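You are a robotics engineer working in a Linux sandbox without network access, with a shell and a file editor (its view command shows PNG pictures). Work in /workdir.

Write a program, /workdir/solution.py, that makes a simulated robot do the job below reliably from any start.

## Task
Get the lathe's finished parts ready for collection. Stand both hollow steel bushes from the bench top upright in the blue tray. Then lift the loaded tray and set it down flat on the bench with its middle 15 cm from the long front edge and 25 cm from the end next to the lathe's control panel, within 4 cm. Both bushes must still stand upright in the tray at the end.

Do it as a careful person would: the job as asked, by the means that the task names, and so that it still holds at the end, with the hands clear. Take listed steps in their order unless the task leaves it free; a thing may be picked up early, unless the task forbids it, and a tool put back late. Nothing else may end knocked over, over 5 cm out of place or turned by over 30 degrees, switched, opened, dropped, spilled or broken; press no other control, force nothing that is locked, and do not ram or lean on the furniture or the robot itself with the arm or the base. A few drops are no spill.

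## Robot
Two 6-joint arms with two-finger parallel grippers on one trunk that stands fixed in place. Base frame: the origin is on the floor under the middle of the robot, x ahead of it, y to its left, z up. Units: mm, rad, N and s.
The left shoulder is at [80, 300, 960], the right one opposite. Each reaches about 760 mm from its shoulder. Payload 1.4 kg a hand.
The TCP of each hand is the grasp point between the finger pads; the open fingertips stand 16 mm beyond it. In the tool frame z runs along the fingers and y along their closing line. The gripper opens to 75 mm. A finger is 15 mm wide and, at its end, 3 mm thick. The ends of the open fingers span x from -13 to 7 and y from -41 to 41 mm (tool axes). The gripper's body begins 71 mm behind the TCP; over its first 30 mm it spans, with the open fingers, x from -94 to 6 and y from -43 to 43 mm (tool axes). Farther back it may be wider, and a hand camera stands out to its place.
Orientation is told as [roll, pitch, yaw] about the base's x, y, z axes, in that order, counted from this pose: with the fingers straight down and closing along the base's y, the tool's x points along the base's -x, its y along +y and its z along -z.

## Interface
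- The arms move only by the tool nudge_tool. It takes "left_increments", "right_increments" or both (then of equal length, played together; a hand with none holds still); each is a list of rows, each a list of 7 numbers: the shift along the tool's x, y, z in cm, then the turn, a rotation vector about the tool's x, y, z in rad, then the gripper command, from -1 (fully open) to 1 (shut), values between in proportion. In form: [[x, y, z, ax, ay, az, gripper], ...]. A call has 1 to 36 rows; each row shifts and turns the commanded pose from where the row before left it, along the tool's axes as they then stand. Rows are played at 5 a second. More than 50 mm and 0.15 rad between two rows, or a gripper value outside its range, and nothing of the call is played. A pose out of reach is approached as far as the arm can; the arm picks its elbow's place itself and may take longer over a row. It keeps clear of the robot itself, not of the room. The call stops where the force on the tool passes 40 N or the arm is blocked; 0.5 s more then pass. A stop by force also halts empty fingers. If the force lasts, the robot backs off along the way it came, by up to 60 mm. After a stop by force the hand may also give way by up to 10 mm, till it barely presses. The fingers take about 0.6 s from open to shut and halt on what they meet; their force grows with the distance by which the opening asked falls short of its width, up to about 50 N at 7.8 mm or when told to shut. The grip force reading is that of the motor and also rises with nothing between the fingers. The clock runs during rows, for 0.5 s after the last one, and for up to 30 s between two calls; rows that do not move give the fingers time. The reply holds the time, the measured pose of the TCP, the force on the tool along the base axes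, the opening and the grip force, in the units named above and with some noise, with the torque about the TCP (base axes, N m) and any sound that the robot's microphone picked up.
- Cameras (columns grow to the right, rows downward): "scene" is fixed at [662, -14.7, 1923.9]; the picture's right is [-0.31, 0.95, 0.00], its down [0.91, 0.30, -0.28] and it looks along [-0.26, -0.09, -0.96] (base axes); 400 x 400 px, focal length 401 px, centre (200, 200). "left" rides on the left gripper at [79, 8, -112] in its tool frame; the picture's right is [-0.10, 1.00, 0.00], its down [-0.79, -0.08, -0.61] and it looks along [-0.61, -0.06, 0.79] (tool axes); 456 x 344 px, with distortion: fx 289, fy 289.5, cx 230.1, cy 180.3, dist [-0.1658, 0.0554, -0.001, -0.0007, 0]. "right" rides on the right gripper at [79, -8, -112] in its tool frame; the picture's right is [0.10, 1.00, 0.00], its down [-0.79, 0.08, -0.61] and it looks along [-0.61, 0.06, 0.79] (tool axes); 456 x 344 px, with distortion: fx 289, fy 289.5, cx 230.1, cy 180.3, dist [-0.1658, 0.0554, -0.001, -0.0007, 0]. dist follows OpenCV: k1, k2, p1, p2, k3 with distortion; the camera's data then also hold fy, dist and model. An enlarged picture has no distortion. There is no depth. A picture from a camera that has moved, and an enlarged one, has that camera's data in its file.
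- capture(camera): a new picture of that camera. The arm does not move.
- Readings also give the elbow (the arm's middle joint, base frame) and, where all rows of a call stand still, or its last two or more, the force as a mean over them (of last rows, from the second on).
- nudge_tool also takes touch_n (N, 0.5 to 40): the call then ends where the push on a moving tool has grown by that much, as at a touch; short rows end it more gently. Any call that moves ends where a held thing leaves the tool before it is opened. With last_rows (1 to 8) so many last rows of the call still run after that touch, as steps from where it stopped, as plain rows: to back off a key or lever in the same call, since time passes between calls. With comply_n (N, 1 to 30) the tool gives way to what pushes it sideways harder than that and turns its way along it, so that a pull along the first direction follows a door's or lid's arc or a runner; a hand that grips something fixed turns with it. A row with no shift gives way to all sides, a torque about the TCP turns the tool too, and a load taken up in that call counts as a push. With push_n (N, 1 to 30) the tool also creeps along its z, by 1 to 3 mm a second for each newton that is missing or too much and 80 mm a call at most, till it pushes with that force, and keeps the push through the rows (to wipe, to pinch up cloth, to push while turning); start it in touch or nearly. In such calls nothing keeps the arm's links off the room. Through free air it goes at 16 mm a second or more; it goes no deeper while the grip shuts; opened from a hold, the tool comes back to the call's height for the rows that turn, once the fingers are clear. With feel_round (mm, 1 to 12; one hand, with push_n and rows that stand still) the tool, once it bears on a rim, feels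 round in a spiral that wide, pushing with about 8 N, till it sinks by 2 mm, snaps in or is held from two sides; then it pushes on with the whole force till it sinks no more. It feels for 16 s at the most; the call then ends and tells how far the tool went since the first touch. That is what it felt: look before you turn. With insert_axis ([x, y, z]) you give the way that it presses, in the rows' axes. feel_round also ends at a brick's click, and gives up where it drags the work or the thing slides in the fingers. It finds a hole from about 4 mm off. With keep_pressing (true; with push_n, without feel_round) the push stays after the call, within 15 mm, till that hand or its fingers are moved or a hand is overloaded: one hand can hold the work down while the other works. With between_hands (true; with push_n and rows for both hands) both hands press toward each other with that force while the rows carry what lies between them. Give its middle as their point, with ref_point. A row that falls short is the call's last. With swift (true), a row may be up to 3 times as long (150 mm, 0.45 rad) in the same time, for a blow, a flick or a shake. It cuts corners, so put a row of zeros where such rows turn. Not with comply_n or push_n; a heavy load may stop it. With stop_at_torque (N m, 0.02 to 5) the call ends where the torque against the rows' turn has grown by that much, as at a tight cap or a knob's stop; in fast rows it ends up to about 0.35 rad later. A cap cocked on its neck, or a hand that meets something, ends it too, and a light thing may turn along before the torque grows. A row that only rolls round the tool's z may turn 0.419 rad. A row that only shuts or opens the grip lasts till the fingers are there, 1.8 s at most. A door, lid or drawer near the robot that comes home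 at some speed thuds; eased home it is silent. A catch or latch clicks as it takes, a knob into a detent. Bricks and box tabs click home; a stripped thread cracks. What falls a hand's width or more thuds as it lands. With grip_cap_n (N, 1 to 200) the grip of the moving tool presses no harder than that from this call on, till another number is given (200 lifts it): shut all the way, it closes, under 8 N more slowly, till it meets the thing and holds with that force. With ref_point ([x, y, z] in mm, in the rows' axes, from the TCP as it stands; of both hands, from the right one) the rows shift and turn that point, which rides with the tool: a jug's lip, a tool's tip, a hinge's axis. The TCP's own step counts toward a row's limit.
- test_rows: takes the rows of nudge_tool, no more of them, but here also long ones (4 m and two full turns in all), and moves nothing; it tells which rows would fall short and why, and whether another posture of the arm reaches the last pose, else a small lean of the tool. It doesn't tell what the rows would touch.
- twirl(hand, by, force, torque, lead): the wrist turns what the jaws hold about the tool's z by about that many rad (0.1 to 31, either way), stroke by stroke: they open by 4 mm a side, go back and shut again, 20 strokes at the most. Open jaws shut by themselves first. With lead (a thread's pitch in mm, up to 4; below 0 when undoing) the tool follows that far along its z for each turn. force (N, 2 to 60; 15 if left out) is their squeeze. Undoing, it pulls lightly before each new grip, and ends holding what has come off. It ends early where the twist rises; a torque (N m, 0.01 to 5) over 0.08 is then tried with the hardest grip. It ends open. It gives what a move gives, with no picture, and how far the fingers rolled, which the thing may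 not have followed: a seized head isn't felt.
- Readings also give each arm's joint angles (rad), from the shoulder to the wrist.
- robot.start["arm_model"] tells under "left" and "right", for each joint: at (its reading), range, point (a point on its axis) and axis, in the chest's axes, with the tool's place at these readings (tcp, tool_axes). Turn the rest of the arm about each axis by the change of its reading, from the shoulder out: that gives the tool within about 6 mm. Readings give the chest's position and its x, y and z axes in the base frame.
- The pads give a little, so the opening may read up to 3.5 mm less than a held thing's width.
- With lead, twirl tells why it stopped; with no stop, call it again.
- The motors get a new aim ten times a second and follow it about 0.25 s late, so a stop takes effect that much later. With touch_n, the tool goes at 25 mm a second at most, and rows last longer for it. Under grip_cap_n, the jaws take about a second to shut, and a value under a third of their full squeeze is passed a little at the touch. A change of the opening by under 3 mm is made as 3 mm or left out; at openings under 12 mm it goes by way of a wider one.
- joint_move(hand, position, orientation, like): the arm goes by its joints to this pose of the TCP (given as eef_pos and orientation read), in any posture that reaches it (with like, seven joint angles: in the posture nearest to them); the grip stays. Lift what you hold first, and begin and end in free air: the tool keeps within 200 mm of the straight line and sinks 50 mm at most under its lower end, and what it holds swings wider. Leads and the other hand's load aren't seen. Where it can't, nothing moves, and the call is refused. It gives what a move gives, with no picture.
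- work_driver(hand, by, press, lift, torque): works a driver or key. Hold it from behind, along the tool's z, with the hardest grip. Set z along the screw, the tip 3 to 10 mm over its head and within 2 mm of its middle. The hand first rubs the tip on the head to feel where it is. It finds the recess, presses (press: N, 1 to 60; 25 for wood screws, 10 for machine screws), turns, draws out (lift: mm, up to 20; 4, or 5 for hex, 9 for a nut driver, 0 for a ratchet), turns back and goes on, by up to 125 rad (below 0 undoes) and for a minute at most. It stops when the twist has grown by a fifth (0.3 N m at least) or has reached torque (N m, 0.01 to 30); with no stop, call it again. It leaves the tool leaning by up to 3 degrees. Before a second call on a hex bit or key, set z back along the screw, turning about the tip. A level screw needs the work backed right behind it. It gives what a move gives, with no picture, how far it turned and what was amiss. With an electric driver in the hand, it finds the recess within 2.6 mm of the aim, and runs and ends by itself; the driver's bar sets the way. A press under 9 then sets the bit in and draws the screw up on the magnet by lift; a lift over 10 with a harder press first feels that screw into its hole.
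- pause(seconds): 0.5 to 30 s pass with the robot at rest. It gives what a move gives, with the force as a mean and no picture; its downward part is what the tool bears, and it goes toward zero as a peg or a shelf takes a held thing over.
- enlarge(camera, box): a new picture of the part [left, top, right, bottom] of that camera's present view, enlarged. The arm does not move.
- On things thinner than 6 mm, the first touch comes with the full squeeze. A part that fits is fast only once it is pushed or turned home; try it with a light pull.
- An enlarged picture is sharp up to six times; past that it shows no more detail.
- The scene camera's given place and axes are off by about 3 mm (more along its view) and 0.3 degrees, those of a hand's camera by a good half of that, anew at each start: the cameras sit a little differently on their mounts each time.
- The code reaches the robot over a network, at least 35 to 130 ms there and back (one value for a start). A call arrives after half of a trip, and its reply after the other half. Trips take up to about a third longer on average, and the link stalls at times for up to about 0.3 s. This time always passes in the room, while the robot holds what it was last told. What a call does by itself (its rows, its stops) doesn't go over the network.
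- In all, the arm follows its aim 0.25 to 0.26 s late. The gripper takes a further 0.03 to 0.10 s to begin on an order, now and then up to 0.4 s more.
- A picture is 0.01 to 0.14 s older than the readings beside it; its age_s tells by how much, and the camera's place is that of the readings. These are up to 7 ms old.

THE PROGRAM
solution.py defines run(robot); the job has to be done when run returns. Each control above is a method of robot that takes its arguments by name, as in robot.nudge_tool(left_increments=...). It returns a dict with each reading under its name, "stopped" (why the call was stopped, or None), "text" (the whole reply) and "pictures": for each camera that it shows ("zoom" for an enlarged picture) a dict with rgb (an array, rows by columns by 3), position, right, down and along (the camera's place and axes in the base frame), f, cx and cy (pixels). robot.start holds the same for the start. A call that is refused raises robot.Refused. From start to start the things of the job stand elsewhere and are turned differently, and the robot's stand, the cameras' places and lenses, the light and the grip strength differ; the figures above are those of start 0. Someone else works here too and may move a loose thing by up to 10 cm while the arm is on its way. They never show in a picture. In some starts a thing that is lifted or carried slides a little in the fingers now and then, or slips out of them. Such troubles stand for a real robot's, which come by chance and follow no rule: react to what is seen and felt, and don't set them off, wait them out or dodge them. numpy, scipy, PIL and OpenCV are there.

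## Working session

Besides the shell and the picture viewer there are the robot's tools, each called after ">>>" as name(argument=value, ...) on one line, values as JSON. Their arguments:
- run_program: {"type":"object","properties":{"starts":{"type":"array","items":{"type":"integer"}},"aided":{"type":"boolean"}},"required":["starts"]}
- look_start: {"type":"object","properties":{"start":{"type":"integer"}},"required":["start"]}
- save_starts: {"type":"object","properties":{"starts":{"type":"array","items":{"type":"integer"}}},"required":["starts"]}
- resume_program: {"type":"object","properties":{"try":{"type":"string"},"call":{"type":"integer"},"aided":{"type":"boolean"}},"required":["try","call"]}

Start 0 reads:
time: 0.0
left_eef_pos: [307.8, 298.3, 885.1]
left_orientation: [-0.007, -0.008, -0.005]
left_contact_force: [-0.5, 0.6, -0.5]
left_torque: [-0.04, -0.02, 0.01]
left_grip_width: 75.0
left_gripper_force: 0.1
left_joint angles: [0.002, 0.138, 0.0, 2.063, 0.932, 1.564, -0.003]
left_elbow: [116.0, 300.1, 1221.1]
right_eef_pos: [298.1, -564.1, 886.6]
right_orientation: [-0.016, -0.003, -0.004]
right_contact_force: [-0.3, 0.7, 0.1]
right_torque: [0.0, -0.01, 0.01]
right_grip_width: 75.0
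right_gripper_force: 0.0
right_joint angles: [-0.749, 0.475, 0.0, 1.609, 1.047, 1.58, -0.745]
right_elbow: [163.0, -396.1, 1194.8]
chest position: [-0.0, -0.1, 959.9]
chest axes: [[1.0, 0.0, 0.0], [0.0, 1.0, 0.0], [0.0, 0.0, 1.0]]
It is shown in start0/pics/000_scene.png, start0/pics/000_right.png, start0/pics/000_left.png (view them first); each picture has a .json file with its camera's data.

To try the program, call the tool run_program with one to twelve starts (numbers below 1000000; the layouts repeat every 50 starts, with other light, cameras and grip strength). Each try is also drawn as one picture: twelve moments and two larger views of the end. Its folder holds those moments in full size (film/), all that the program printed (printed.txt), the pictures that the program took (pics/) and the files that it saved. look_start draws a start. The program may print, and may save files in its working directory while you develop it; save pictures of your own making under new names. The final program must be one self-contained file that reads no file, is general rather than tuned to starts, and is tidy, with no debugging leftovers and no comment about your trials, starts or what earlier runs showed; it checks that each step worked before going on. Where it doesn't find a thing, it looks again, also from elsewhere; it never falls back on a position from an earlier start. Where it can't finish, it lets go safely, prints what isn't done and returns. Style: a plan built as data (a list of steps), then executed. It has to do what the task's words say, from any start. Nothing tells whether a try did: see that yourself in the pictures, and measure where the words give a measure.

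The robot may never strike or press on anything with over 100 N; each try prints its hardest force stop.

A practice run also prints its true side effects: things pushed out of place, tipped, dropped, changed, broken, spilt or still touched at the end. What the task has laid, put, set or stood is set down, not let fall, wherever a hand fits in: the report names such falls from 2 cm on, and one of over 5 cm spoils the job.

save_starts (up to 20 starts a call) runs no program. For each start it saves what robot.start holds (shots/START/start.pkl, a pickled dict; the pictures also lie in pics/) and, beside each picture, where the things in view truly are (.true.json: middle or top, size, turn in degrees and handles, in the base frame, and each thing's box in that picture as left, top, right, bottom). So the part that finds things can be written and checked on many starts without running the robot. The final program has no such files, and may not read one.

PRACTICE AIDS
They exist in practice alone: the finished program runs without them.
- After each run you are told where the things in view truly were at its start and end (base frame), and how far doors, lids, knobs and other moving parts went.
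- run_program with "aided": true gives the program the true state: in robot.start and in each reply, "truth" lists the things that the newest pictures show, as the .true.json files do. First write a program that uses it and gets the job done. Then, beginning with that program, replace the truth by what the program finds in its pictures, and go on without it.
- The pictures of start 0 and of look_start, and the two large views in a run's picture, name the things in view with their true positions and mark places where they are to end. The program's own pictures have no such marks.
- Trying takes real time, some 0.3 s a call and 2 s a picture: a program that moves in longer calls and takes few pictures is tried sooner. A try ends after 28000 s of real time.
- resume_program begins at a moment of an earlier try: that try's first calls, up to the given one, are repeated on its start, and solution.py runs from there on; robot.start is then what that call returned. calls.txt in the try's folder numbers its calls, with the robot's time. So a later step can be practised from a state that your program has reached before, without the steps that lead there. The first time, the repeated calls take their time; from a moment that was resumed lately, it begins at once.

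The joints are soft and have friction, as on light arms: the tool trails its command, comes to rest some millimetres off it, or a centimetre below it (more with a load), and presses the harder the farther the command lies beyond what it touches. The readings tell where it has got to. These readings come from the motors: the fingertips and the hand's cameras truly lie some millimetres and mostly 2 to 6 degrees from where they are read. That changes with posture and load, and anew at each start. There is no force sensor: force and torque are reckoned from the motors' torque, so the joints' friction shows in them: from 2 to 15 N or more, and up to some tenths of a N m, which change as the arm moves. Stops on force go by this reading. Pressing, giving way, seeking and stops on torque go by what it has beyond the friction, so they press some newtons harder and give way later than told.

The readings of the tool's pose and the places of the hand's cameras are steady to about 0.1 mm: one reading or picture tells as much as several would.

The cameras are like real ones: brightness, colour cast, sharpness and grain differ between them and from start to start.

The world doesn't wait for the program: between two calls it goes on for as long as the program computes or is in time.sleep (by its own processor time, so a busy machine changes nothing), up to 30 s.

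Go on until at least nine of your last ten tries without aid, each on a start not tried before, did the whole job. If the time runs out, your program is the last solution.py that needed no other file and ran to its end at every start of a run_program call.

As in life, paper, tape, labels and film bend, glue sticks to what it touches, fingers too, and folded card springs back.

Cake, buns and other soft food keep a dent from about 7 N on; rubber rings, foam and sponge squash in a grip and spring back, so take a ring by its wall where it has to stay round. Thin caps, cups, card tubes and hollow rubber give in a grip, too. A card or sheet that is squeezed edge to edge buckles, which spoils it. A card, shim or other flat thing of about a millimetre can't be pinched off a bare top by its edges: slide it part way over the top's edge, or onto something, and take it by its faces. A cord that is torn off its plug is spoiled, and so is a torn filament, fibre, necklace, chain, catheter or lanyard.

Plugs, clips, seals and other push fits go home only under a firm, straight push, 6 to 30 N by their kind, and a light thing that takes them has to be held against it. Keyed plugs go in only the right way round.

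```bash
cd /workdir; ls -laR . | head -50; cat start0/pics/*.json; nproc; python3 -V
```

```text
.:
total 16
drwxr-xr-x  4 agent agent 4096 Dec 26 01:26 .
drwxr-xr-x 22 root  root  4096 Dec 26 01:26 ..
drwxr-xr-x  2 agent agent 4096 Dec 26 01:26 pics
drwxr-xr-x  3 agent agent 4096 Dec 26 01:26 start0

./pics:
total 8
drwxr-xr-x 2 agent agent 4096 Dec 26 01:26 .
drwxr-xr-x 4 agent agent 4096 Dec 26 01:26 ..

./start0:
total 12
drwxr-xr-x 3 agent agent 4096 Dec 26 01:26 .
drwxr-xr-x 4 agent agent 4096 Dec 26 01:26 ..
drwxr-xr-x 2 agent agent 4096 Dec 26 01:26 pics

./start0/pics:
total 692
drwxr-xr-x 2 agent agent   4096 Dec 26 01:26 .
drwxr-xr-x 3 agent agent   4096 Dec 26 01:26 ..
-rw-r--r-- 1 agent agent    276 Jan  1  1970 000_left.json
-rw-r--r-- 1 agent agent 216035 Jan  1  1970 000_left.png
-rw-r--r-- 1 agent agent    275 Jan  1  1970 000_right.json
-rw-r--r-- 1 agent agent 199639 Jan  1  1970 000_right.png
-rw-r--r-- 1 agent agent    194 Jan  1  1970 000_scene.json
-rw-r--r-- 1 agent agent 267108 Jan  1  1970 000_scene.png
{"position": [228.0, 307.5, 996.9], "right": [0.1036, 0.9946, -0.0063], "down": [0.7814, -0.0775, 0.6193], "along": [0.6154, -0.0691, -0.7852], "f": 289.0, "cx": 230.1, "cy": 180.3, "fy": 289.5, "dist": [-0.1658, 0.0554, -0.001, -0.0007, 0], "model": "radial", "age_s": 0.027}{"position": [218.6, -569.5, 998.8], "right": [-0.0941, 0.9954, -0.0154], "down": [0.786, 0.0837, 0.6125], "along": [0.6109, 0.0455, -0.7903], "f": 289.0, "cx": 230.1, "cy": 180.3, "fy": 289.5, "dist": [-0.1658, 0.0554, -0.001, -0.0007, 0], "model": "radial", "age_s": 0.047}{"position": [662.0, -14.7, 1923.9], "right": [-0.3137, 0.9495, 0.0], "down": [0.9128, 0.3015, -0.2755], "along": [-0.2616, -0.0864, -0.9613], "f": 400.7, "cx": 200.0, "cy": 200.0, "age_s": 0.1}2
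Python 3.13.15
```

View /workdir/start0/pics/000_scene.png

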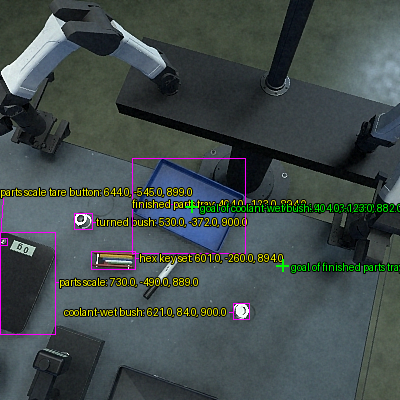

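View /workdir/start0/pics/000_right.png

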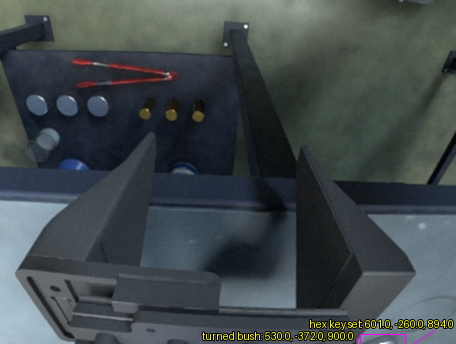

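View /workdir/start0/pics/000_left.png

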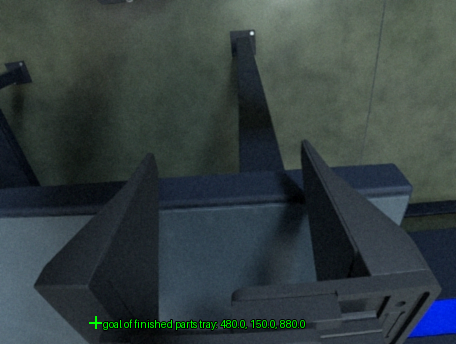

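>>> save_starts(starts=[0,1,2,3,4,5,6,7,8,9,10,11,12,13,14,15,16,17,18,19])

```text
shots/0: start.pkl, pics/000_scene.true.json, pics/000_right.true.json, pics/000_left.true.json
shots/1: start.pkl, pics/000_scene.true.json, pics/000_right.true.json, pics/000_left.true.json
shots/2: start.pkl, pics/000_scene.true.json, pics/000_right.true.json, pics/000_left.true.json
shots/3: start.pkl, pics/000_scene.true.json, pics/000_right.true.json, pics/000_left.true.json
shots/4: start.pkl, pics/000_scene.true.json, pics/000_right.true.json, pics/000_left.true.json
shots/5: start.pkl, pics/000_scene.true.json, pics/000_right.true.json, pics/000_left.true.json
shots/6: start.pkl, pics/000_scene.true.json, pics/000_right.true.json, pics/000_left.true.json
shots/7: start.pkl, pics/000_scene.true.json, pics/000_right.true.json, pics/000_left.true.json
shots/8: start.pkl, pics/000_scene.true.json, pics/000_right.true.json, pics/000_left.true.json
shots/9: start.pkl, pics/000_scene.true.json, pics/000_right.true.json, pics/000_left.true.json
shots/10: start.pkl, pics/000_scene.true.json, pics/000_right.true.json, pics/000_left.true.json
shots/11: start.pkl, pics/000_scene.true.json, pics/000_right.true.json, pics/000_left.true.json
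shots/12: start.pkl, pics/000_scene.true.json, pics/000_right.true.json, pics/000_left.true.json
shots/13: start.pkl, pics/000_scene.true.json, pics/000_right.true.json, pics/000_left.true.json
shots/14: start.pkl, pics/000_scene.true.json, pics/000_right.true.json, pics/000_left.true.json
shots/15: start.pkl, pics/000_scene.true.json, pics/000_right.true.json, pics/000_left.true.json
shots/16: start.pkl, pics/000_scene.true.json, pics/000_right.true.json, pics/000_left.true.json
shots/17: start.pkl, pics/000_scene.true.json, pics/000_right.true.json, pics/000_left.true.json
shots/18: start.pkl, pics/000_scene.true.json, pics/000_right.true.json, pics/000_left.true.json
shots/19: start.pkl, pics/000_scene.true.json, pics/000_right.true.json, pics/000_left.true.json
```

>>> look_start(start=1)

```text
time: 0.0
left_eef_pos: [306.1, 301.2, 884.7]
left_orientation: [-0.004, -0.005, 0.0]
left_contact_force: [0.6, 0.1, -0.4]
left_torque: [-0.01, 0.0, -0.03]
left_grip_width: 75.1
left_gripper_force: 0.0
left_joint angles: [-0.005, 0.136, 0.0, 2.065, 0.935, 1.567, -0.005]
left_elbow: [116.2, 300.1, 1222.2]
right_eef_pos: [306.8, -300.0, 884.4]
right_orientation: [0.007, -0.005, 0.002]
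right_contact_force: [0.1, -0.4, 0.2]
right_torque: [-0.04, -0.02, -0.03]
right_grip_width: 75.1
right_gripper_force: 0.1
right_joint angles: [-0.003, 0.14, 0.0, 2.065, 0.932, 1.564, -0.005]
right_elbow: [116.9, -300.0, 1221.0]
chest position: [-0.0, -0.1, 960.1]
chest axes: [[1.0, 0.0, 0.0], [0.0, 1.0, 0.0], [0.0, 0.0, 1.0]]
pictures: runs/002_start1/pics/000_scene.png, runs/002_start1/pics/000_right.png, runs/002_start1/pics/000_left.png
```

>>> save_starts(starts=[20,21,22,23,24,25,26,27,28,29,30,31,32,33,34,35,36,37,38,39])

```text
shots/20: start.pkl, pics/000_scene.true.json, pics/000_right.true.json, pics/000_left.true.json
shots/21: start.pkl, pics/000_scene.true.json, pics/000_right.true.json, pics/000_left.true.json
shots/22: start.pkl, pics/000_scene.true.json, pics/000_right.true.json, pics/000_left.true.json
shots/23: start.pkl, pics/000_scene.true.json, pics/000_right.true.json, pics/000_left.true.json
shots/24: start.pkl, pics/000_scene.true.json, pics/000_right.true.json, pics/000_left.true.json
shots/25: start.pkl, pics/000_scene.true.json, pics/000_right.true.json, pics/000_left.true.json
shots/26: start.pkl, pics/000_scene.true.json, pics/000_right.true.json, pics/000_left.true.json
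shots/27: start.pkl, pics/000_scene.true.json, pics/000_right.true.json, pics/000_left.true.json
shots/28: start.pkl, pics/000_scene.true.json, pics/000_right.true.json, pics/000_left.true.json
shots/29: start.pkl, pics/000_scene.true.json, pics/000_right.true.json, pics/000_left.true.json
shots/30: start.pkl, pics/000_scene.true.json, pics/000_right.true.json, pics/000_left.true.json
shots/31: start.pkl, pics/000_scene.true.json, pics/000_right.true.json, pics/000_left.true.json
shots/32: start.pkl, pics/000_scene.true.json, pics/000_right.true.json, pics/000_left.true.json
shots/33: start.pkl, pics/000_scene.true.json, pics/000_right.true.json, pics/000_left.true.json
shots/34: start.pkl, pics/000_scene.true.json, pics/000_right.true.json, pics/000_left.true.json
shots/35: start.pkl, pics/000_scene.true.json, pics/000_right.true.json, pics/000_left.true.json
shots/36: start.pkl, pics/000_scene.true.json, pics/000_right.true.json, pics/000_left.true.json
shots/37: start.pkl, pics/000_scene.true.json, pics/000_right.true.json, pics/000_left.true.json
shots/38: start.pkl, pics/000_scene.true.json, pics/000_right.true.json, pics/000_left.true.json
shots/39: start.pkl, pics/000_scene.true.json, pics/000_right.true.json, pics/000_left.true.json
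```

```bash
cd /workdir; ls shots/0 shots/0/pics; cat shots/0/pics/*.true.json; python3 -c "
import pickle,pprint
s=pickle.load(open('shots/0/start.pkl','rb'))
for k,v in s.items():
    if k=='pictures':
        for c,p in v.items(): print(c,{a:(b if a!='rgb' else b.shape) for a,b in p.items()})
    else: print(k,':',v)
"
```

```text
shots/0:
pics
start.pkl

shots/0/pics:
000_left.json
000_left.png
000_left.true.json
000_right.json
000_right.png
000_right.true.json
000_scene.json
000_scene.png
000_scene.true.json
{"time_s": 0.0, "things": [{"name": "turned bush", "centre": [530.0, -372.0, 900.0], "size": [39.0, 39.0, 40.0], "yaw": -49.0, "tilt": 0, "foot_top_z": [880.0, 920.0]}, {"name": "finished parts tray", "top": [404.0, -123.0, 882.0], "size": [230.0, 150.0], "yaw": -98.0}, {"name": "coolant-wet bush", "centre": [621.0, 84.0, 900.0], "size": [39.0, 39.0, 40.0], "yaw": 34.0, "tilt": 0, "foot_top_z": [880.0, 920.0]}, {"name": "finished parts tray", "centre": [404.0, -123.0, 894.0], "size": [250.0, 170.0, 28.0], "yaw": -98.0, "tilt": 0, "foot_top_z": [880.0, 908.0]}, {"name": "inspection bench", "top": [690.0, -410.0, 880.0], "size": [1580.0, 680.0], "yaw": -90.0}, {"name": "parts scale tare button", "centre": [644.0, -545.0, 899.0], "handles": [[644.0, -545.0, 901.0]], "moves": "slides", "axis": [0.0, 0.0, -1.0], "now": -0.0, "shut_open": [0.0, 2.0]}, {"name": "hex key set", "centre": [601.0, -260.0, 894.0], "size": [105.0, 36.0, 28.0], "yaw": -75.0, "tilt": 0, "foot_top_z": [880.0, 908.0]}, {"name": "parts scale", "centre": [730.0, -490.0, 889.0], "size": [170.0, 220.0, 18.0], "yaw": -90.0, "tilt": 0, "foot_top_z": [880.0, 898.0]}]}{"time_s": 0.0, "things": [{"name": "turned bush", "centre": [530.0, -372.0, 900.0], "size": [39.0, 39.0, 40.0], "yaw": -49.0, "tilt":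 0, "foot_top_z": [880.0, 920.0], "box": [360, 334, 405, 366]}, {"name": "finished parts tray", "top": [404.0, -123.0, 882.0], "size": [230.0, 150.0], "yaw": -98.0}, {"name": "coolant-wet bush", "centre": [621.0, 84.0, 900.0], "size": [39.0, 39.0, 40.0], "yaw": 34.0, "tilt": 0, "foot_top_z": [880.0, 920.0]}, {"name": "finished parts tray", "centre": [404.0, -123.0, 894.0], "size": [250.0, 170.0, 28.0], "yaw": -98.0, "tilt": 0, "foot_top_z": [880.0, 908.0]}, {"name": "inspection bench", "top": [690.0, -410.0, 880.0], "size": [1580.0, 680.0], "yaw": -90.0}, {"name": "parts scale tare button", "centre": [644.0, -545.0, 899.0], "handles": [[644.0, -545.0, 901.0]], "moves": "slides", "axis": [0.0, 0.0, -1.0], "now": -0.0, "shut_open": [0.0, 2.0]}, {"name": "hex key set", "centre": [601.0, -260.0, 894.0], "size": [105.0, 36.0, 28.0], "yaw": -75.0, "tilt": 0, "foot_top_z": [880.0, 908.0], "box": [402, 351, 466, 363]}, {"name": "parts scale", "centre": [730.0, -490.0, 889.0], "size": [170.0, 220.0, 18.0], "yaw": -90.0, "tilt": 0, "foot_top_z": [880.0, 898.0]}]}{"time_s": 0.0, "things": [{"name": "turned bush", "centre": [530.0, -372.0, 900.0], "size": [39.0, 39.0, 40.0], "yaw": -49.0, "tilt": 0, "foot_top_z": [880.0, 920.0], "box": [74, 213, 92, 229]}, {"name": "finished parts tray", "top": [404.0, -123.0, 882.0], "size": [230.0, 150.0], "yaw": -98.0}, {"name": "coolant-wet bush", "centre": [621.0, 84.0, 900.0], "size": [39.0, 39.0, 40.0], "yaw": 34.0, "tilt": 0, "foot_top_z": [880.0, 920.0], "box": [233, 303, 249, 319]}, {"name": "finished parts tray", "centre": [404.0, -123.0, 894.0], "size": [250.0, 170.0, 28.0], "yaw": -98.0, "tilt": 0, "foot_top_z": [880.0, 908.0], "box": [132, 158, 245, 253]}, {"name": "inspection bench", "top": [690.0, -410.0, 880.0], "size": [1580.0, 680.0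], "yaw": -90.0}, {"name": "parts scale tare button", "centre": [644.0, -545.0, 899.0], "handles": [[644.0, -545.0, 901.0]], "moves": "slides", "axis": [0.0, 0.0, -1.0], "now": -0.0, "shut_open": [0.0, 2.0], "box": [0, 238, 7, 245]}, {"name": "hex key set", "centre": [601.0, -260.0, 894.0], "size": [105.0, 36.0, 28.0], "yaw": -75.0, "tilt": 0, "foot_top_z": [880.0, 908.0], "box": [91, 251, 135, 269]}, {"name": "parts scale", "centre": [730.0, -490.0, 889.0], "size": [170.0, 220.0, 18.0], "yaw": -90.0, "tilt": 0, "foot_top_z": [880.0, 898.0], "box": [0, 232, 55, 334]}]}stopped : None
text : time: 0.0
left_eef_pos: [307.8, 298.3, 885.1]
left_orientation: [-0.007, -0.008, -0.005]
left_contact_force: [-0.5, 0.6, -0.5]
left_torque: [-0.04, -0.02, 0.01]
left_grip_width: 75.0
left_gripper_force: 0.1
left_joint angles: [0.002, 0.138, 0.0, 2.063, 0.932, 1.564, -0.003]
left_elbow: [116.0, 300.1, 1221.1]
right_eef_pos: [298.1, -564.1, 886.6]
right_orientation: [-0.016, -0.003, -0.004]
right_contact_force: [-0.3, 0.7, 0.1]
right_torque: [0.0, -0.01, 0.01]
right_grip_width: 75.0
right_gripper_force: 0.0
right_joint angles: [-0.749, 0.475, 0.0, 1.609, 1.047, 1.58, -0.745]
right_elbow: [163.0, -396.1, 1194.8]
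chest position: [-0.0, -0.1, 959.9]
chest axes: [[1.0, 0.0, 0.0], [0.0, 1.0, 0.0], [0.0, 0.0, 1.0]]
time : 0.0
left_eef_pos : [307.8, 298.3, 885.1]
left_orientation : [-0.007, -0.008, -0.005]
left_contact_force : [-0.5, 0.6, -0.5]
left_torque : [-0.04, -0.02, 0.01]
left_grip_width : 75.0
left_gripper_force : 0.1
left_joint angles : [0.002, 0.138, 0.0, 2.063, 0.932, 1.564, -0.003]
left_elbow : [116.0, 300.1, 1221.1]
right_eef_pos : [298.1, -564.1, 886.6]
right_orientation : [-0.016, -0.003, -0.004]
right_contact_force : [-0.3, 0.7, 0.1]
right_torque : [0.0, -0.01, 0.01]
right_grip_width : 75.0
right_gripper_force : 0.0
right_joint angles : [-0.749, 0.475, 0.0, 1.609, 1.047, 1.58, -0.745]
right_elbow : [163.0, -396.1, 1194.8]
chest position : [-0.0, -0.1, 959.9]
chest axes : [[1.0, 0.0, 0.0], [0.0, 1.0, 0.0], [0.0, 0.0, 1.0]]
scene {'position': array([ 662. ,  -14.7, 1923.9]), 'right': array([-0.3137,  0.9495,  0.    ]), 'down': array([ 0.9128,  0.3015, -0.2755]), 'along': array([-0.2616, -0.0864, -0.9613]), 'f': 400.7, 'cx': 200.0, 'cy': 200.0, 'age_s': 0.1, 'rgb': (400, 400, 3)}
right {'position': array([ 218.6, -569.5,  998.8]), 'right': array([-0.0941,  0.9954, -0.0154]), 'down': array([0.786 , 0.0837, 0.6125]), 'along': array([ 0.6109,  0.0455, -0.7903]), 'f': 289.0, 'cx': 230.1, 'cy': 180.3, 'fy': 289.5, 'dist': array([-0.1658,  0.0554, -0.001 , -0.0007,  0.    ]), 'model': 'radial', 'age_s': 0.047, 'rgb': (344, 456, 3)}
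left {'position': array([228. , 307.5, 996.9]), 'right': array([ 0.1036,  0.9946, -0.0063]), 'down': array([ 0.7814, -0.0775,  0.6193]), 'along': array([ 0.6154, -0.0691, -0.7852]), 'f': 289.0, 'cx': 230.1, 'cy': 180.3, 'fy': 289.5, 'dist': array([-0.1658,  0.0554, -0.001 , -0.0007,  0.    ]), 'model': 'radial', 'age_s': 0.027, 'rgb': (344, 456, 3)}
arm_model : {'left': {'at': [0.00244, 0.13806, 0.0, 2.06246, 0.93235, 1.56399, -0.00332], 'range': [[-2.58309, 3.01942], [-1.53589, 2.05949], [0.0, 0.0], [0.03491, 3.05433], [-1.53589, 1.53589], [0.03491, 3.10669], [-2.05949, 2.05949]], 'point': [[60.0, 300.0, -40.9], [80.0, 299.9, 0.0], [80.0, 299.9, 0.0], [116.3, 299.8, 261.5], [349.7, 299.3, 165.7], [389.8, 299.2, 92.1], [350.6, 299.1, 56.4]], 'axis': [[0.0, 0.0, -1.0], [0.0024, 1.0, 0.0], [0.0, 0.0, 0.0], [0.0024, 1.0, 0.0], [0.0024, 1.0, 0.0], [1.0, -0.0024, 0.0087], [-0.0087, 0.0069, 0.9999]], 'slides': [False, False, False, False, False, False, False], 'tcp': [307.8, 298.4, -75.0], 'tool_axes': [[-0.9999, 0.0057, -0.0087], [0.0058, 1.0, -0.0068], [0.0087, -0.0069, -0.9999]]}, 'right': {'at': [-0.74875, 0.47456, 0.0, 1.60832, 1.0465, 1.5797, -0.7456], 'range': [[-2.58309, 3.01942], [-1.53589, 2.05949], [0.0, 0.0], [0.03491, 3.05433], [-1.53589, 1.53589], [0.03491, 3.10669], [-2.05949, 2.05949]], 'point': [[60.0, -300.0, -40.9], [74.7, -313.6, 0.0], [74.7, -313.6, 0.0], [163.0, -395.7, 234.8], [341.0, -561.1, 167.1], [370.6, -588.6, 93.6], [341.7, -562.3, 57.8]], 'axis': [[0.0, 0.0, 1.0], [0.6808, 0.7325, 0.0], [0.0, 0.0, 0.0], [0.6808, 0.7325, 0.0], [0.6808, 0.7325, 0.0], [-0.7324, 0.6807, -0.0122], [0.0028, -0.0149, -0.9999]], 'slides': [False, False, False, False, False, False, False], 'tcp': [298.1, -564.1, -73.3], 'tool_axes': [[-1.0, 0.0033, -0.0029], [0.0033, 0.9999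, -0.0148], [0.0028, -0.0149, -0.9999]]}}
```

View /workdir/runs/002_start1/pics/000_scene.png

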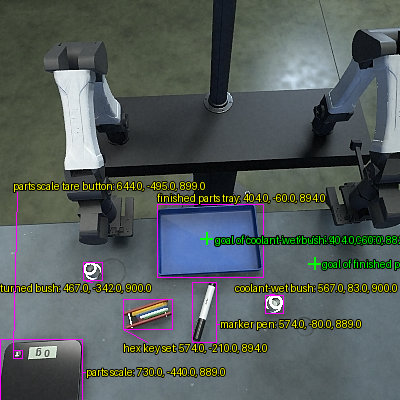

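>>> save_starts(starts=[40,41,42,43,44,45,46,47,48,49])

```text
shots/40: start.pkl, pics/000_scene.true.json, pics/000_right.true.json, pics/000_left.true.json
shots/41: start.pkl, pics/000_scene.true.json, pics/000_right.true.json, pics/000_left.true.json
shots/42: start.pkl, pics/000_scene.true.json, pics/000_right.true.json, pics/000_left.true.json
shots/43: start.pkl, pics/000_scene.true.json, pics/000_right.true.json, pics/000_left.true.json
shots/44: start.pkl, pics/000_scene.true.json, pics/000_right.true.json, pics/000_left.true.json
shots/45: start.pkl, pics/000_scene.true.json, pics/000_right.true.json, pics/000_left.true.json
shots/46: start.pkl, pics/000_scene.true.json, pics/000_right.true.json, pics/000_left.true.json
shots/47: start.pkl, pics/000_scene.true.json, pics/000_right.true.json, pics/000_left.true.json
shots/48: start.pkl, pics/000_scene.true.json, pics/000_right.true.json, pics/000_left.true.json
shots/49: start.pkl, pics/000_scene.true.json, pics/000_right.true.json, pics/000_left.true.json
```

```bash
cd /workdir; cat > tab.py <<'E'
import json,pickle,numpy as np,sys
from PIL import Image
for s in range(50):
    try: t=json.load(open(f'shots/{s}/pics/000_scene.true.json'))['things']
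    except: continue
    st=pickle.load(open(f'shots/{s}/start.pkl','rb'))
    o=[]
    for a in t:
        n=a['name']
        if 'button' in n: continue
        if n=='finished parts tray' and 'top' in a: continue
        c=a.get('centre',a.get('top'))
        o.append(f"{n[:8]}:{c[0]:.0f},{c[1]:.0f},{c[2]:.0f}/{a['yaw']:.0f}"+(f" {a['size']}" if ('bush' in n or 'tray' in n or 'bench' in n) and s<50 and a['size'] not in ([39,39,40],[250,170,28],[1580,680]) else '')+(f" tilt{a['tilt']}" if a.get('tilt') else ''))
    print(s,' '.join(sorted(o)),'| L',st['left_eef_pos'],'R',st['right_eef_pos'],'cam',st['pictures']['scene']['position'])
E
python3 tab.py
```

```text
0 coolant-:621,84,900/34 finished:404,-123,894/-98 hex key :601,-260,894/-75 inspecti:690,-410,880/-90 parts sc:730,-490,889/-90 turned b:530,-372,900/-49 | L [307.8, 298.3, 885.1] R [298.1, -564.1, 886.6] cam [ 662.   -14.7 1923.9]
1 coolant-:567,83,900/58 finished:404,-60,894/-90 hex key :574,-210,894/-75 inspecti:690,-360,880/-90 marker p:574,-80,889/-20 parts sc:730,-440,889/-90 turned b:467,-342,900/-106 | L [306.1, 301.2, 884.7] R [306.8, -300.0, 884.4] cam [ 702.9  -91.  1806.8]
2 coolant-:608,119,900/-121 finished:421,-26,894/-91 hex key :660,-150,894/-75 inspecti:690,-360,880/-90 parts sc:730,-440,889/-90 turned b:492,-312,900/-7 | L [305.5, 302.5, 884.9] R [307.4, -301.7, 884.8] cam [ 251.8  -89.4 1852.8]
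3 coolant-:687,159,900/-81 finished:443,40,894/-90 hex key :613,-110,894/-75 inspecti:690,-260,880/-90 marker p:613,20,889/-20 parts sc:730,-340,889/-90 turned b:469,-129,900/158 | L [306.9, 299.4, 884.8] R [308.7, -299.5, 884.4] cam [ 291.3   33.5 1853. ]
4 coolant-:738,62,900/-165 finished:416,-66,894/-88 hex key :613,-210,894/-75 inspecti:690,-360,880/-90 marker p:613,-80,889/-20 parts sc:730,-440,889/-90 turned b:499,-232,900/156 | L [309.3, 299.8, 886.8] R [306.3, -300.2, 884.3] cam [ 247.9  254.4 1805.7]
5 batch ca:600,-620,881/-86 coolant-:659,90,900/139 finished:418,-85,894/79 inspecti:640,-360,880/-90 parts sc:680,-440,889/-90 turned b:567,-219,900/-144 | L [236.7, 463.3, 1034.7] R [236.9, -462.3, 874.2] cam [ 352.4  278.5 1978.5]
6 coolant-:616,58,900/97 finished:436,-49,894/-9 hex key :660,-178,894/-75 inspecti:690,-360,880/-90 marker p:660,-48,889/-20 parts sc:730,-440,889/-90 turned b:589,-259,900/106 | L [306.6, 300.4, 884.6] R [305.8, -299.4, 884.0] cam [ 131.  -151.6 1805.1]
7 coolant-:655,206,900/-60 finished:475,-60,894/-90 hex key :645,-210,894/-75 inspecti:740,-360,880/-90 marker p:645,-80,889/-20 turned b:500,-298,900/59 | L [306.4, 301.8, 884.6] R [307.0, -300.0, 884.0] cam [ 201.4  -31.6 1843.4]
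8 batch ca:700,-470,881/-86 coolant-:823,207,900/-38 finished:554,49,894/-160 inspecti:740,-210,880/-90 turned b:646,-167,900/-21 | L [306.3, 301.3, 885.3] R [307.5, -301.7, 884.6] cam [ 668.8  185.2 1925.6]
9 coolant-:629,198,900/-22 finished:432,6,894/-90 hex key :660,-109,894/-75 inspecti:690,-310,880/-90 parts sc:730,-390,889/-90 turned b:506,-187,900/34 | L [306.4, 300.2, 884.9] R [306.7, -301.9, 884.5] cam [ 255.3  -30.4 1842.2]
10 coolant-:708,207,900/-22 finished:536,-52,894/92 hex key :731,-210,894/-75 inspecti:690,-360,880/-90 parts sc:730,-440,889/-90 turned b:463,-253,900/135 | L [306.9, 300.3, 884.5] R [304.4, -299.5, 883.9] cam [ 408.7 -263.8 1834.9]
11 batch ca:600,-620,881/-86 coolant-:535,127,900/-142 finished:370,-74,894/100 hex key :559,-210,894/-75 inspecti:640,-360,880/-90 parts sc:680,-440,889/-90 turned b:446,-363,900/-30 | L [247.0, 470.8, 1028.2] R [234.7, -460.8, 874.0] cam [ 278.9   16.  1997.5]
12 batch ca:600,-570,881/-86 coolant-:657,165,900/-85 finished:438,3,894/159 inspecti:640,-310,880/-90 parts sc:680,-390,889/-90 turned b:584,-239,900/-91 | L [236.2, 461.8, 886.7] R [238.2, -464.2, 874.6] cam [ 671.7  166.1 1976.5]
13 coolant-:751,-11,900/102 finished:588,-109,894/-99 inspecti:740,-410,880/-90 turned b:558,-323,900/87 | L [306.6, 301.5, 884.8] R [306.1, -300.0, 884.3] cam [ 557.5  286.  1867.9]
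14 coolant-:603,143,900/-19 finished:534,-74,894/88 hex key :738,-210,894/-75 inspecti:690,-360,880/-90 parts sc:730,-440,889/-90 turned b:440,-279,900/-27 | L [306.5, 301.2, 884.6] R [306.5, -299.5, 884.4] cam [ 342.2  -75.6 1852.7]
15 coolant-:595,172,900/168 finished:398,-60,894/-90 hex key :568,-210,894/-75 inspecti:690,-360,880/-90 marker p:568,-80,889/-20 parts sc:730,-440,889/-90 turned b:454,-226,900/89 | L [306.3, 300.7, 884.7] R [302.8, -300.4, 884.5] cam [ 118.4  148.8 1790.7]
16 coolant-:695,12,900/-19 finished:502,-131,894/98 inspecti:740,-410,880/-90 turned b:505,-358,900/108 | L [306.4, 299.9, 884.8] R [292.5, -567.9, 886.4] cam [ 359.1  -40.8 1988.9]
17 coolant-:544,68,900/74 finished:403,-110,894/-90 hex key :573,-260,894/-75 inspecti:690,-410,880/-90 marker p:573,-130,889/-20 turned b:475,-295,900/-158 | L [304.4, 302.1, 887.3] R [306.9, -302.2, 884.0] cam [ 269.1   76.1 1853. ]Traceback (most recent call last):
  File "/workdir/tab.py", line 13, in <module>
    o.append(f"{n[:8]}:{c[0]:.0f},{c[1]:.0f},{c[2]:.0f}/{a['yaw']:.0f}"+(f" {a['size']}" if ('bush' in n or 'tray' in n or 'bench' in n) and s<50 and a['size'] not in ([39,39,40],[250,170,28],[1580,680]) else '')+(f" tilt{a['tilt']}" if a.get('tilt') else ''))
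                                                         ~^^^^^^^
KeyError: 'yaw'
```

```bash
cd /workdir; sed -i "s/a\['yaw'\]/a.get('yaw',999)/" tab.py; python3 tab.py | tail -32; cat shots/18/pics/000_scene.true.json
cat > mont.py <<'E'
import pickle,numpy as np,sys
from PIL import Image,ImageDraw
def mont(ids,cam,out,n=4):
    ims=[]
    for s in ids:
        im=Image.fromarray(pickle.load(open(f'shots/{s}/start.pkl','rb'))['pictures'][cam]['rgb'])
        ImageDraw.Draw(im).text((3,3),str(s),fill=(255,255,0)); ims.append(im)
    w,h=ims[0].size
    M=Image.new('RGB',(w*n,h*((len(ims)+n-1)//n)))
    for i,im in enumerate(ims): M.paste(im,(w*(i%n),h*(i//n)))
    M.save(out)
for k in range(0,50,12): mont(range(k,min(50,k+12)),'scene',f'pics/m{k}.png')
mont(range(0,12),'left','pics/ml.png')
E
python3 mont.py
```

```text
18 batch ca:600,-620,881/-86 comparat:793,-220,1023/999 coolant-:633,82,900/17 finished:366,-60,894/-90 hex key :536,-210,894/-75 inspecti:640,-360,880/-90 length c:820,-220,985/-90 marker p:536,-80,889/-20 parts sc:680,-440,889/-90 turned b:363,-237,900/130 | L [306.2, 299.8, 1031.0] R [399.4, -300.6, 1037.5] cam [ 364.8  124.4 1855.3]
19 coolant-:670,97,900/-2 finished:485,-70,894/3 hex key :710,-197,894/-75 inspecti:740,-410,880/-90 turned b:591,-250,900/-130 | L [307.8, 302.6, 885.8] R [307.0, -297.6, 884.4] cam [ 209.    13.7 1834.4]
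20 coolant-:744,41,900/4 finished:448,-101,894/-162 hex key :737,-210,894/-75 inspecti:690,-360,880/-90 parts sc:730,-440,889/-90 turned b:694,-309,900/-109 | L [306.3, 302.4, 884.9] R [306.1, -299.7, 884.5] cam [ 437.4 -235.7 1886.4]
21 coolant-:725,219,900/-77 finished:488,-10,894/-90 hex key :658,-160,894/-75 inspecti:740,-310,880/-90 marker p:658,-30,889/-20 turned b:508,-174,900/-79 | L [308.8, 298.2, 885.9] R [305.7, -302.2, 884.3] cam [ 396.1  -28.8 1882.9]
22 coolant-:599,160,900/54 finished:447,-56,894/89 turned b:397,-271,900/45 | L [307.0, 299.8, 884.9] R [261.5, -473.4, 885.3] cam [ 576.2 -309.  1886.3]
23 batch ca:650,-520,881/-86 coolant-:780,154,900/51 finished:514,46,894/18 inspecti:690,-260,880/-90 parts sc:730,-340,889/-90 turned b:535,-259,900/-155 | L [306.2, 298.3, 884.6] R [306.9, -301.9, 884.5] cam [ 389.8  -13.7 1905.7]
24 batch ca:650,-620,881/-86 coolant-:730,49,900/98 finished:490,-104,894/-90 inspecti:690,-360,880/-90 parts sc:730,-440,889/-90 turned b:446,-365,900/170 | L [306.4, 297.5, 884.9] R [305.5, -557.7, 887.1] cam [ 293.6 -308.5 1945.5]
25 coolant-:684,152,900/-176 finished:446,-10,894/-90 hex key :616,-160,894/-75 inspecti:740,-310,880/-90 marker p:616,-30,889/-20 turned b:547,-249,900/-80 | L [302.1, 300.9, 891.8] R [306.2, -301.1, 884.4] cam [ 332.   226.  1829.4]
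26 coolant-:768,126,900/-122 finished:490,-7,894/-90 hex key :660,-157,894/-75 inspecti:690,-360,880/-90 parts sc:730,-440,889/-90 turned b:595,-297,900/5 | L [308.8, 300.9, 885.9] R [304.4, -300.0, 884.1] cam [ 597.3   82.5 1894.5]
27 coolant-:644,169,900/47 finished:415,-89,894/105 hex key :611,-210,894/-75 inspecti:690,-360,880/-90 marker p:611,-80,889/-20 parts sc:730,-440,889/-90 turned b:512,-329,900/-6 | L [302.0, 300.3, 888.1] R [308.8, -300.5, 885.0] cam [ 543.3 -205.1 1850.7]
28 batch ca:600,-620,881/-86 coolant-:581,132,900/-48 finished:422,-62,894/63 inspecti:640,-360,880/-90 turned b:491,-368,900/152 | L [306.1, 300.8, 1032.7] R [237.5, -462.2, 1034.4] cam [  47.2   52.4 2203.5]
29 coolant-:761,174,900/83 finished:566,-90,894/92 hex key :737,-210,894/-75 inspecti:690,-360,880/-90 parts sc:730,-440,889/-90 turned b:651,-273,900/151 | L [305.7, 300.3, 884.3] R [306.1, -302.5, 884.6] cam [ 486.9  -73.6 1894. ]
30 coolant-:739,79,900/159 finished:490,-64,894/-90 hex key :660,-214,894/-75 marker p:660,-84,889/-20 turned b:380,-223,900/0 | L [304.2, 300.0, 884.3] R [306.5, -300.1, 884.2] cam [ 578.9 -116.7 1874.3]
31 coolant-:812,129,900/95 finished:504,-10,894/-90 hex key :674,-160,894/-75 inspecti:740,-310,880/-90 turned b:411,-210,900/123 | L [303.6, 302.7, 890.5] R [308.6, -298.1, 885.2] cam [ 539.6  -96.6 1908.5]
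32 coolant-:782,182,900/64 finished:501,28,894/-103 hex key :710,-128,894/-75 inspecti:740,-310,880/-90 turned b:476,-254,900/-32 | L [308.8, 300.7, 884.8] R [307.3, -302.1, 884.4] cam [ 508.5  184.6 1888.6]
33 coolant-:715,109,900/-78 finished:469,-101,894/-98 hex key :699,-260,894/-75 inspecti:690,-410,880/-90 marker p:699,-130,889/-20 turned b:473,-315,900/-110 | L [303.5, 300.7, 886.9] R [305.5, -300.0, 884.2] cam [ 398.2  144.8 1879.5]
34 coolant-:695,257,900/68 finished:489,-27,894/-112 hex key :710,-189,894/-75 inspecti:740,-310,880/-90 turned b:631,-232,900/178 | L [307.2, 300.3, 885.1] R [303.5, -299.9, 884.3] cam [ 250.   -21.9 1852.4]
35 coolant-:674,73,900/-95 finished:487,-115,894/133 inspecti:740,-410,880/-90 turned b:567,-311,900/136 | L [305.3, 298.5, 885.6] R [306.6, -298.7, 884.6] cam [  80.9   48.5 2175.5]
36 coolant-:596,184,900/-62 finished:446,-2,894/92 hex key :651,-160,894/-75 inspecti:740,-310,880/-90 marker p:651,-30,889/-20 turned b:463,-189,900/-127 | L [305.8, 300.4, 885.3] R [308.1, -301.5, 884.8] cam [ 295.7  284.4 1797.1]
37 coolant-:675,116,900/-174 finished:502,-87,894/73 hex key :711,-210,894/-75 inspecti:690,-360,880/-90 parts sc:730,-440,889/-90 turned b:553,-301,900/97 | L [306.6, 300.5, 884.6] R [303.6, -297.2, 884.4] cam [ 745.3  -66.  1834.3]
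38 batch ca:650,-420,881/-86 coolant-:740,284,900/-142 finished:458,106,894/-76 hex key :660,-37,894/-75 inspecti:690,-160,880/-90 marker p:660,93,889/-20 parts sc:730,-240,889/-90 turned b:543,-202,900/81 | L [307.0, 299.5, 884.7] R [305.3, -298.2, 884.1] cam [ 654.2  148.3 1905.3]
39 coolant-:701,225,900/40 finished:614,-107,894/-45 inspecti:1025,-120,880/-45 turned b:834,-219,900/57 | L [292.1, 377.9, 884.7] R [398.4, -299.6, 883.9] cam [ 449.5 -179.8 1932.7]
40 batch ca:650,-570,881/-86 coolant-:699,201,900/-39 finished:458,-10,894/-90 hex key :628,-160,894/-75 inspecti:690,-310,880/-90 marker p:628,-30,889/-20 parts sc:730,-390,889/-90 turned b:509,-226,900/-145 | L [306.3, 298.1, 884.7] R [307.9, -300.7, 885.0] cam [ 401.2   32.9 1873.1]
41 batch ca:650,-720,881/-86 coolant-:745,42,900/-77 finished:465,-174,894/-85 inspecti:690,-460,880/-90 parts sc:730,-540,889/-90 turned b:435,-349,900/-17 | L [306.4, 301.4, 884.2] R [284.2, -574.0, 886.0] cam [ 441.5   68.4 1986.5]
42 coolant-:657,201,900/-169 finished:562,-42,894/-85 inspecti:740,-360,880/-90 turned b:591,-246,900/90 | L [306.1, 300.6, 884.3] R [303.0, -301.8, 884.3] cam [ 636.6  204.5 1845.2]
43 coolant-:824,163,900/-162 finished:584,-10,894/-90 hex key :754,-160,894/-75 inspecti:840,-310,880/-90 turned b:558,-225,900/107 | L [393.9, 299.3, 890.9] R [397.5, -301.1, 884.6] cam [ 526.7  -67.3 1882. ]
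44 coolant-:676,151,900/2 finished:433,-60,894/-90 hex key :603,-210,894/-75 marker p:603,-80,889/-20 parts sc:730,-440,889/-90 turned b:482,-344,900/138 | L [309.7, 300.3, 886.5] R [306.6, -302.6, 884.3] cam [ 648.5 -197.5 1852.5]
45 coolant-:667,152,900/-126 finished:453,-110,894/-90 hex key :623,-260,894/-75 inspecti:740,-410,880/-90 marker p:623,-130,889/-20 turned b:506,-314,900/-169 | L [306.2, 300.3, 885.0] R [306.2, -300.2, 884.4] cam [ 567.5  -15.7 1877.1]
46 batch ca:650,-520,881/-86 coolant-:655,192,900/-70 finished:423,40,894/-90 hex key :593,-110,894/-75 inspecti:690,-260,880/-90 marker p:593,20,889/-20 parts sc:730,-340,889/-90 turned b:400,-228,900/-20 | L [305.4, 300.5, 884.5] R [307.0, -302.3, 884.5] cam [ 367.4   91.  1874.9]
47 coolant-:595,-19,900/-159 finished:397,-160,894/-90 hex key :567,-310,894/-75 inspecti:690,-460,880/-90 marker p:567,-180,889/-20 turned b:459,-351,900/-114 | L [302.5, 300.1, 885.6] R [292.2, -377.6, 884.3] cam [ 193.6  -75.  1865.7]
48 coolant-:597,39,900/-111 finished:442,-60,894/-90 inspecti:740,-360,880/-90 turned b:480,-368,900/63 | L [305.8, 300.4, 884.7] R [307.1, -555.3, 886.0] cam [ 251.3 -392.6 1920.7]
49 coolant-:564,89,900/-75 finished:402,-34,894/88 hex key :596,-160,894/-75 inspecti:690,-310,880/-90 marker p:596,-30,889/-20 turned b:390,-271,900/2 | L [306.6, 298.1, 886.1] R [267.0, -469.1, 888.1] cam [ 120.7 -257.5 1867.5]
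{"time_s": 0.0, "things": [{"name": "turned bush", "centre": [363.0, -237.0, 900.0], "size": [39.0, 39.0, 40.0], "yaw": 130.0, "tilt": 0, "foot_top_z": [880.0, 920.0], "box": [211, 119, 226, 137]}, {"name": "finished parts tray", "top": [366.0, -60.0, 882.0], "size": [230.0, 150.0], "yaw": -90.0}, {"name": "coolant-wet bush", "centre": [633.0, 82.0, 900.0], "size": [39.0, 39.0, 40.0], "yaw": 17.0, "tilt": 0, "foot_top_z": [880.0, 920.0], "box": [83, 231, 102, 247]}, {"name": "finished parts tray", "centre": [366.0, -60.0, 894.0], "size": [250.0, 170.0, 28.0], "yaw": -90.0, "tilt": 0, "foot_top_z": [880.0, 908.0], "box": [168, 142, 248, 249]}, {"name": "inspection bench", "top": [640.0, -360.0, 880.0], "size": [1580.0, 680.0], "yaw": -90.0}, {"name": "hex key set", "centre": [536.0, -210.0, 894.0], "size": [105.0, 36.0, 28.0], "yaw": -75.0, "tilt": 0, "foot_top_z": [880.0, 908.0], "box": [140, 108, 160, 152]}, {"name": "marker pen", "centre": [536.0, -80.0, 889.0], "size": [135.0, 20.0, 18.0], "yaw": -20.0, "tilt": 0, "foot_top_z": [880.0, 898.0], "box": [118, 165, 168, 195]}, {"name": "parts scale tare button", "centre": [594.0, -495.0, 899.0], "handles": [[594.0, -495.0, 901.0]], "moves": "slides", "axis": [0.0, 0.0, -1.0], "now": -0.0, "shut_open": [0.0, 2.0], "box": [141, 22, 148, 29]}, {"name": "parts scale", "centre": [680.0, -440.0, 889.0], "size": [170.0, 220.0, 18.0], "yaw": -90.0, "tilt": 0, "foot_top_z": [880.0, 898.0], "box": [64, 9, 154, 75]}, {"name": "comparator plunger", "centre": [793.0, -220.0, 1023.0], "handles": [[793.0, -220.0, 1080.0]], "moves": "slides", "axis": [0.0, 0.0, -1.0], "now": -0.0, "shut_open": [0.0, 7.0], "box": [15, 75, 47, 108]}, {"name": "batch card", "centre": [600.0, -620.0, 881.0], "size": [127.0, 76.0, 2.0], "yaw": -86.0, "tilt":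 0, "foot_top_z": [880.0, 882.0], "box": [134, 0, 163, 10]}, {"name": "length comparator", "centre": [820.0, -220.0, 985.0], "size": [120.0, 160.0, 210.0], "yaw": -90.0, "tilt": 0, "foot_top_z": [880.0, 1090.0], "box": [0, 72, 78, 140]}]}
```

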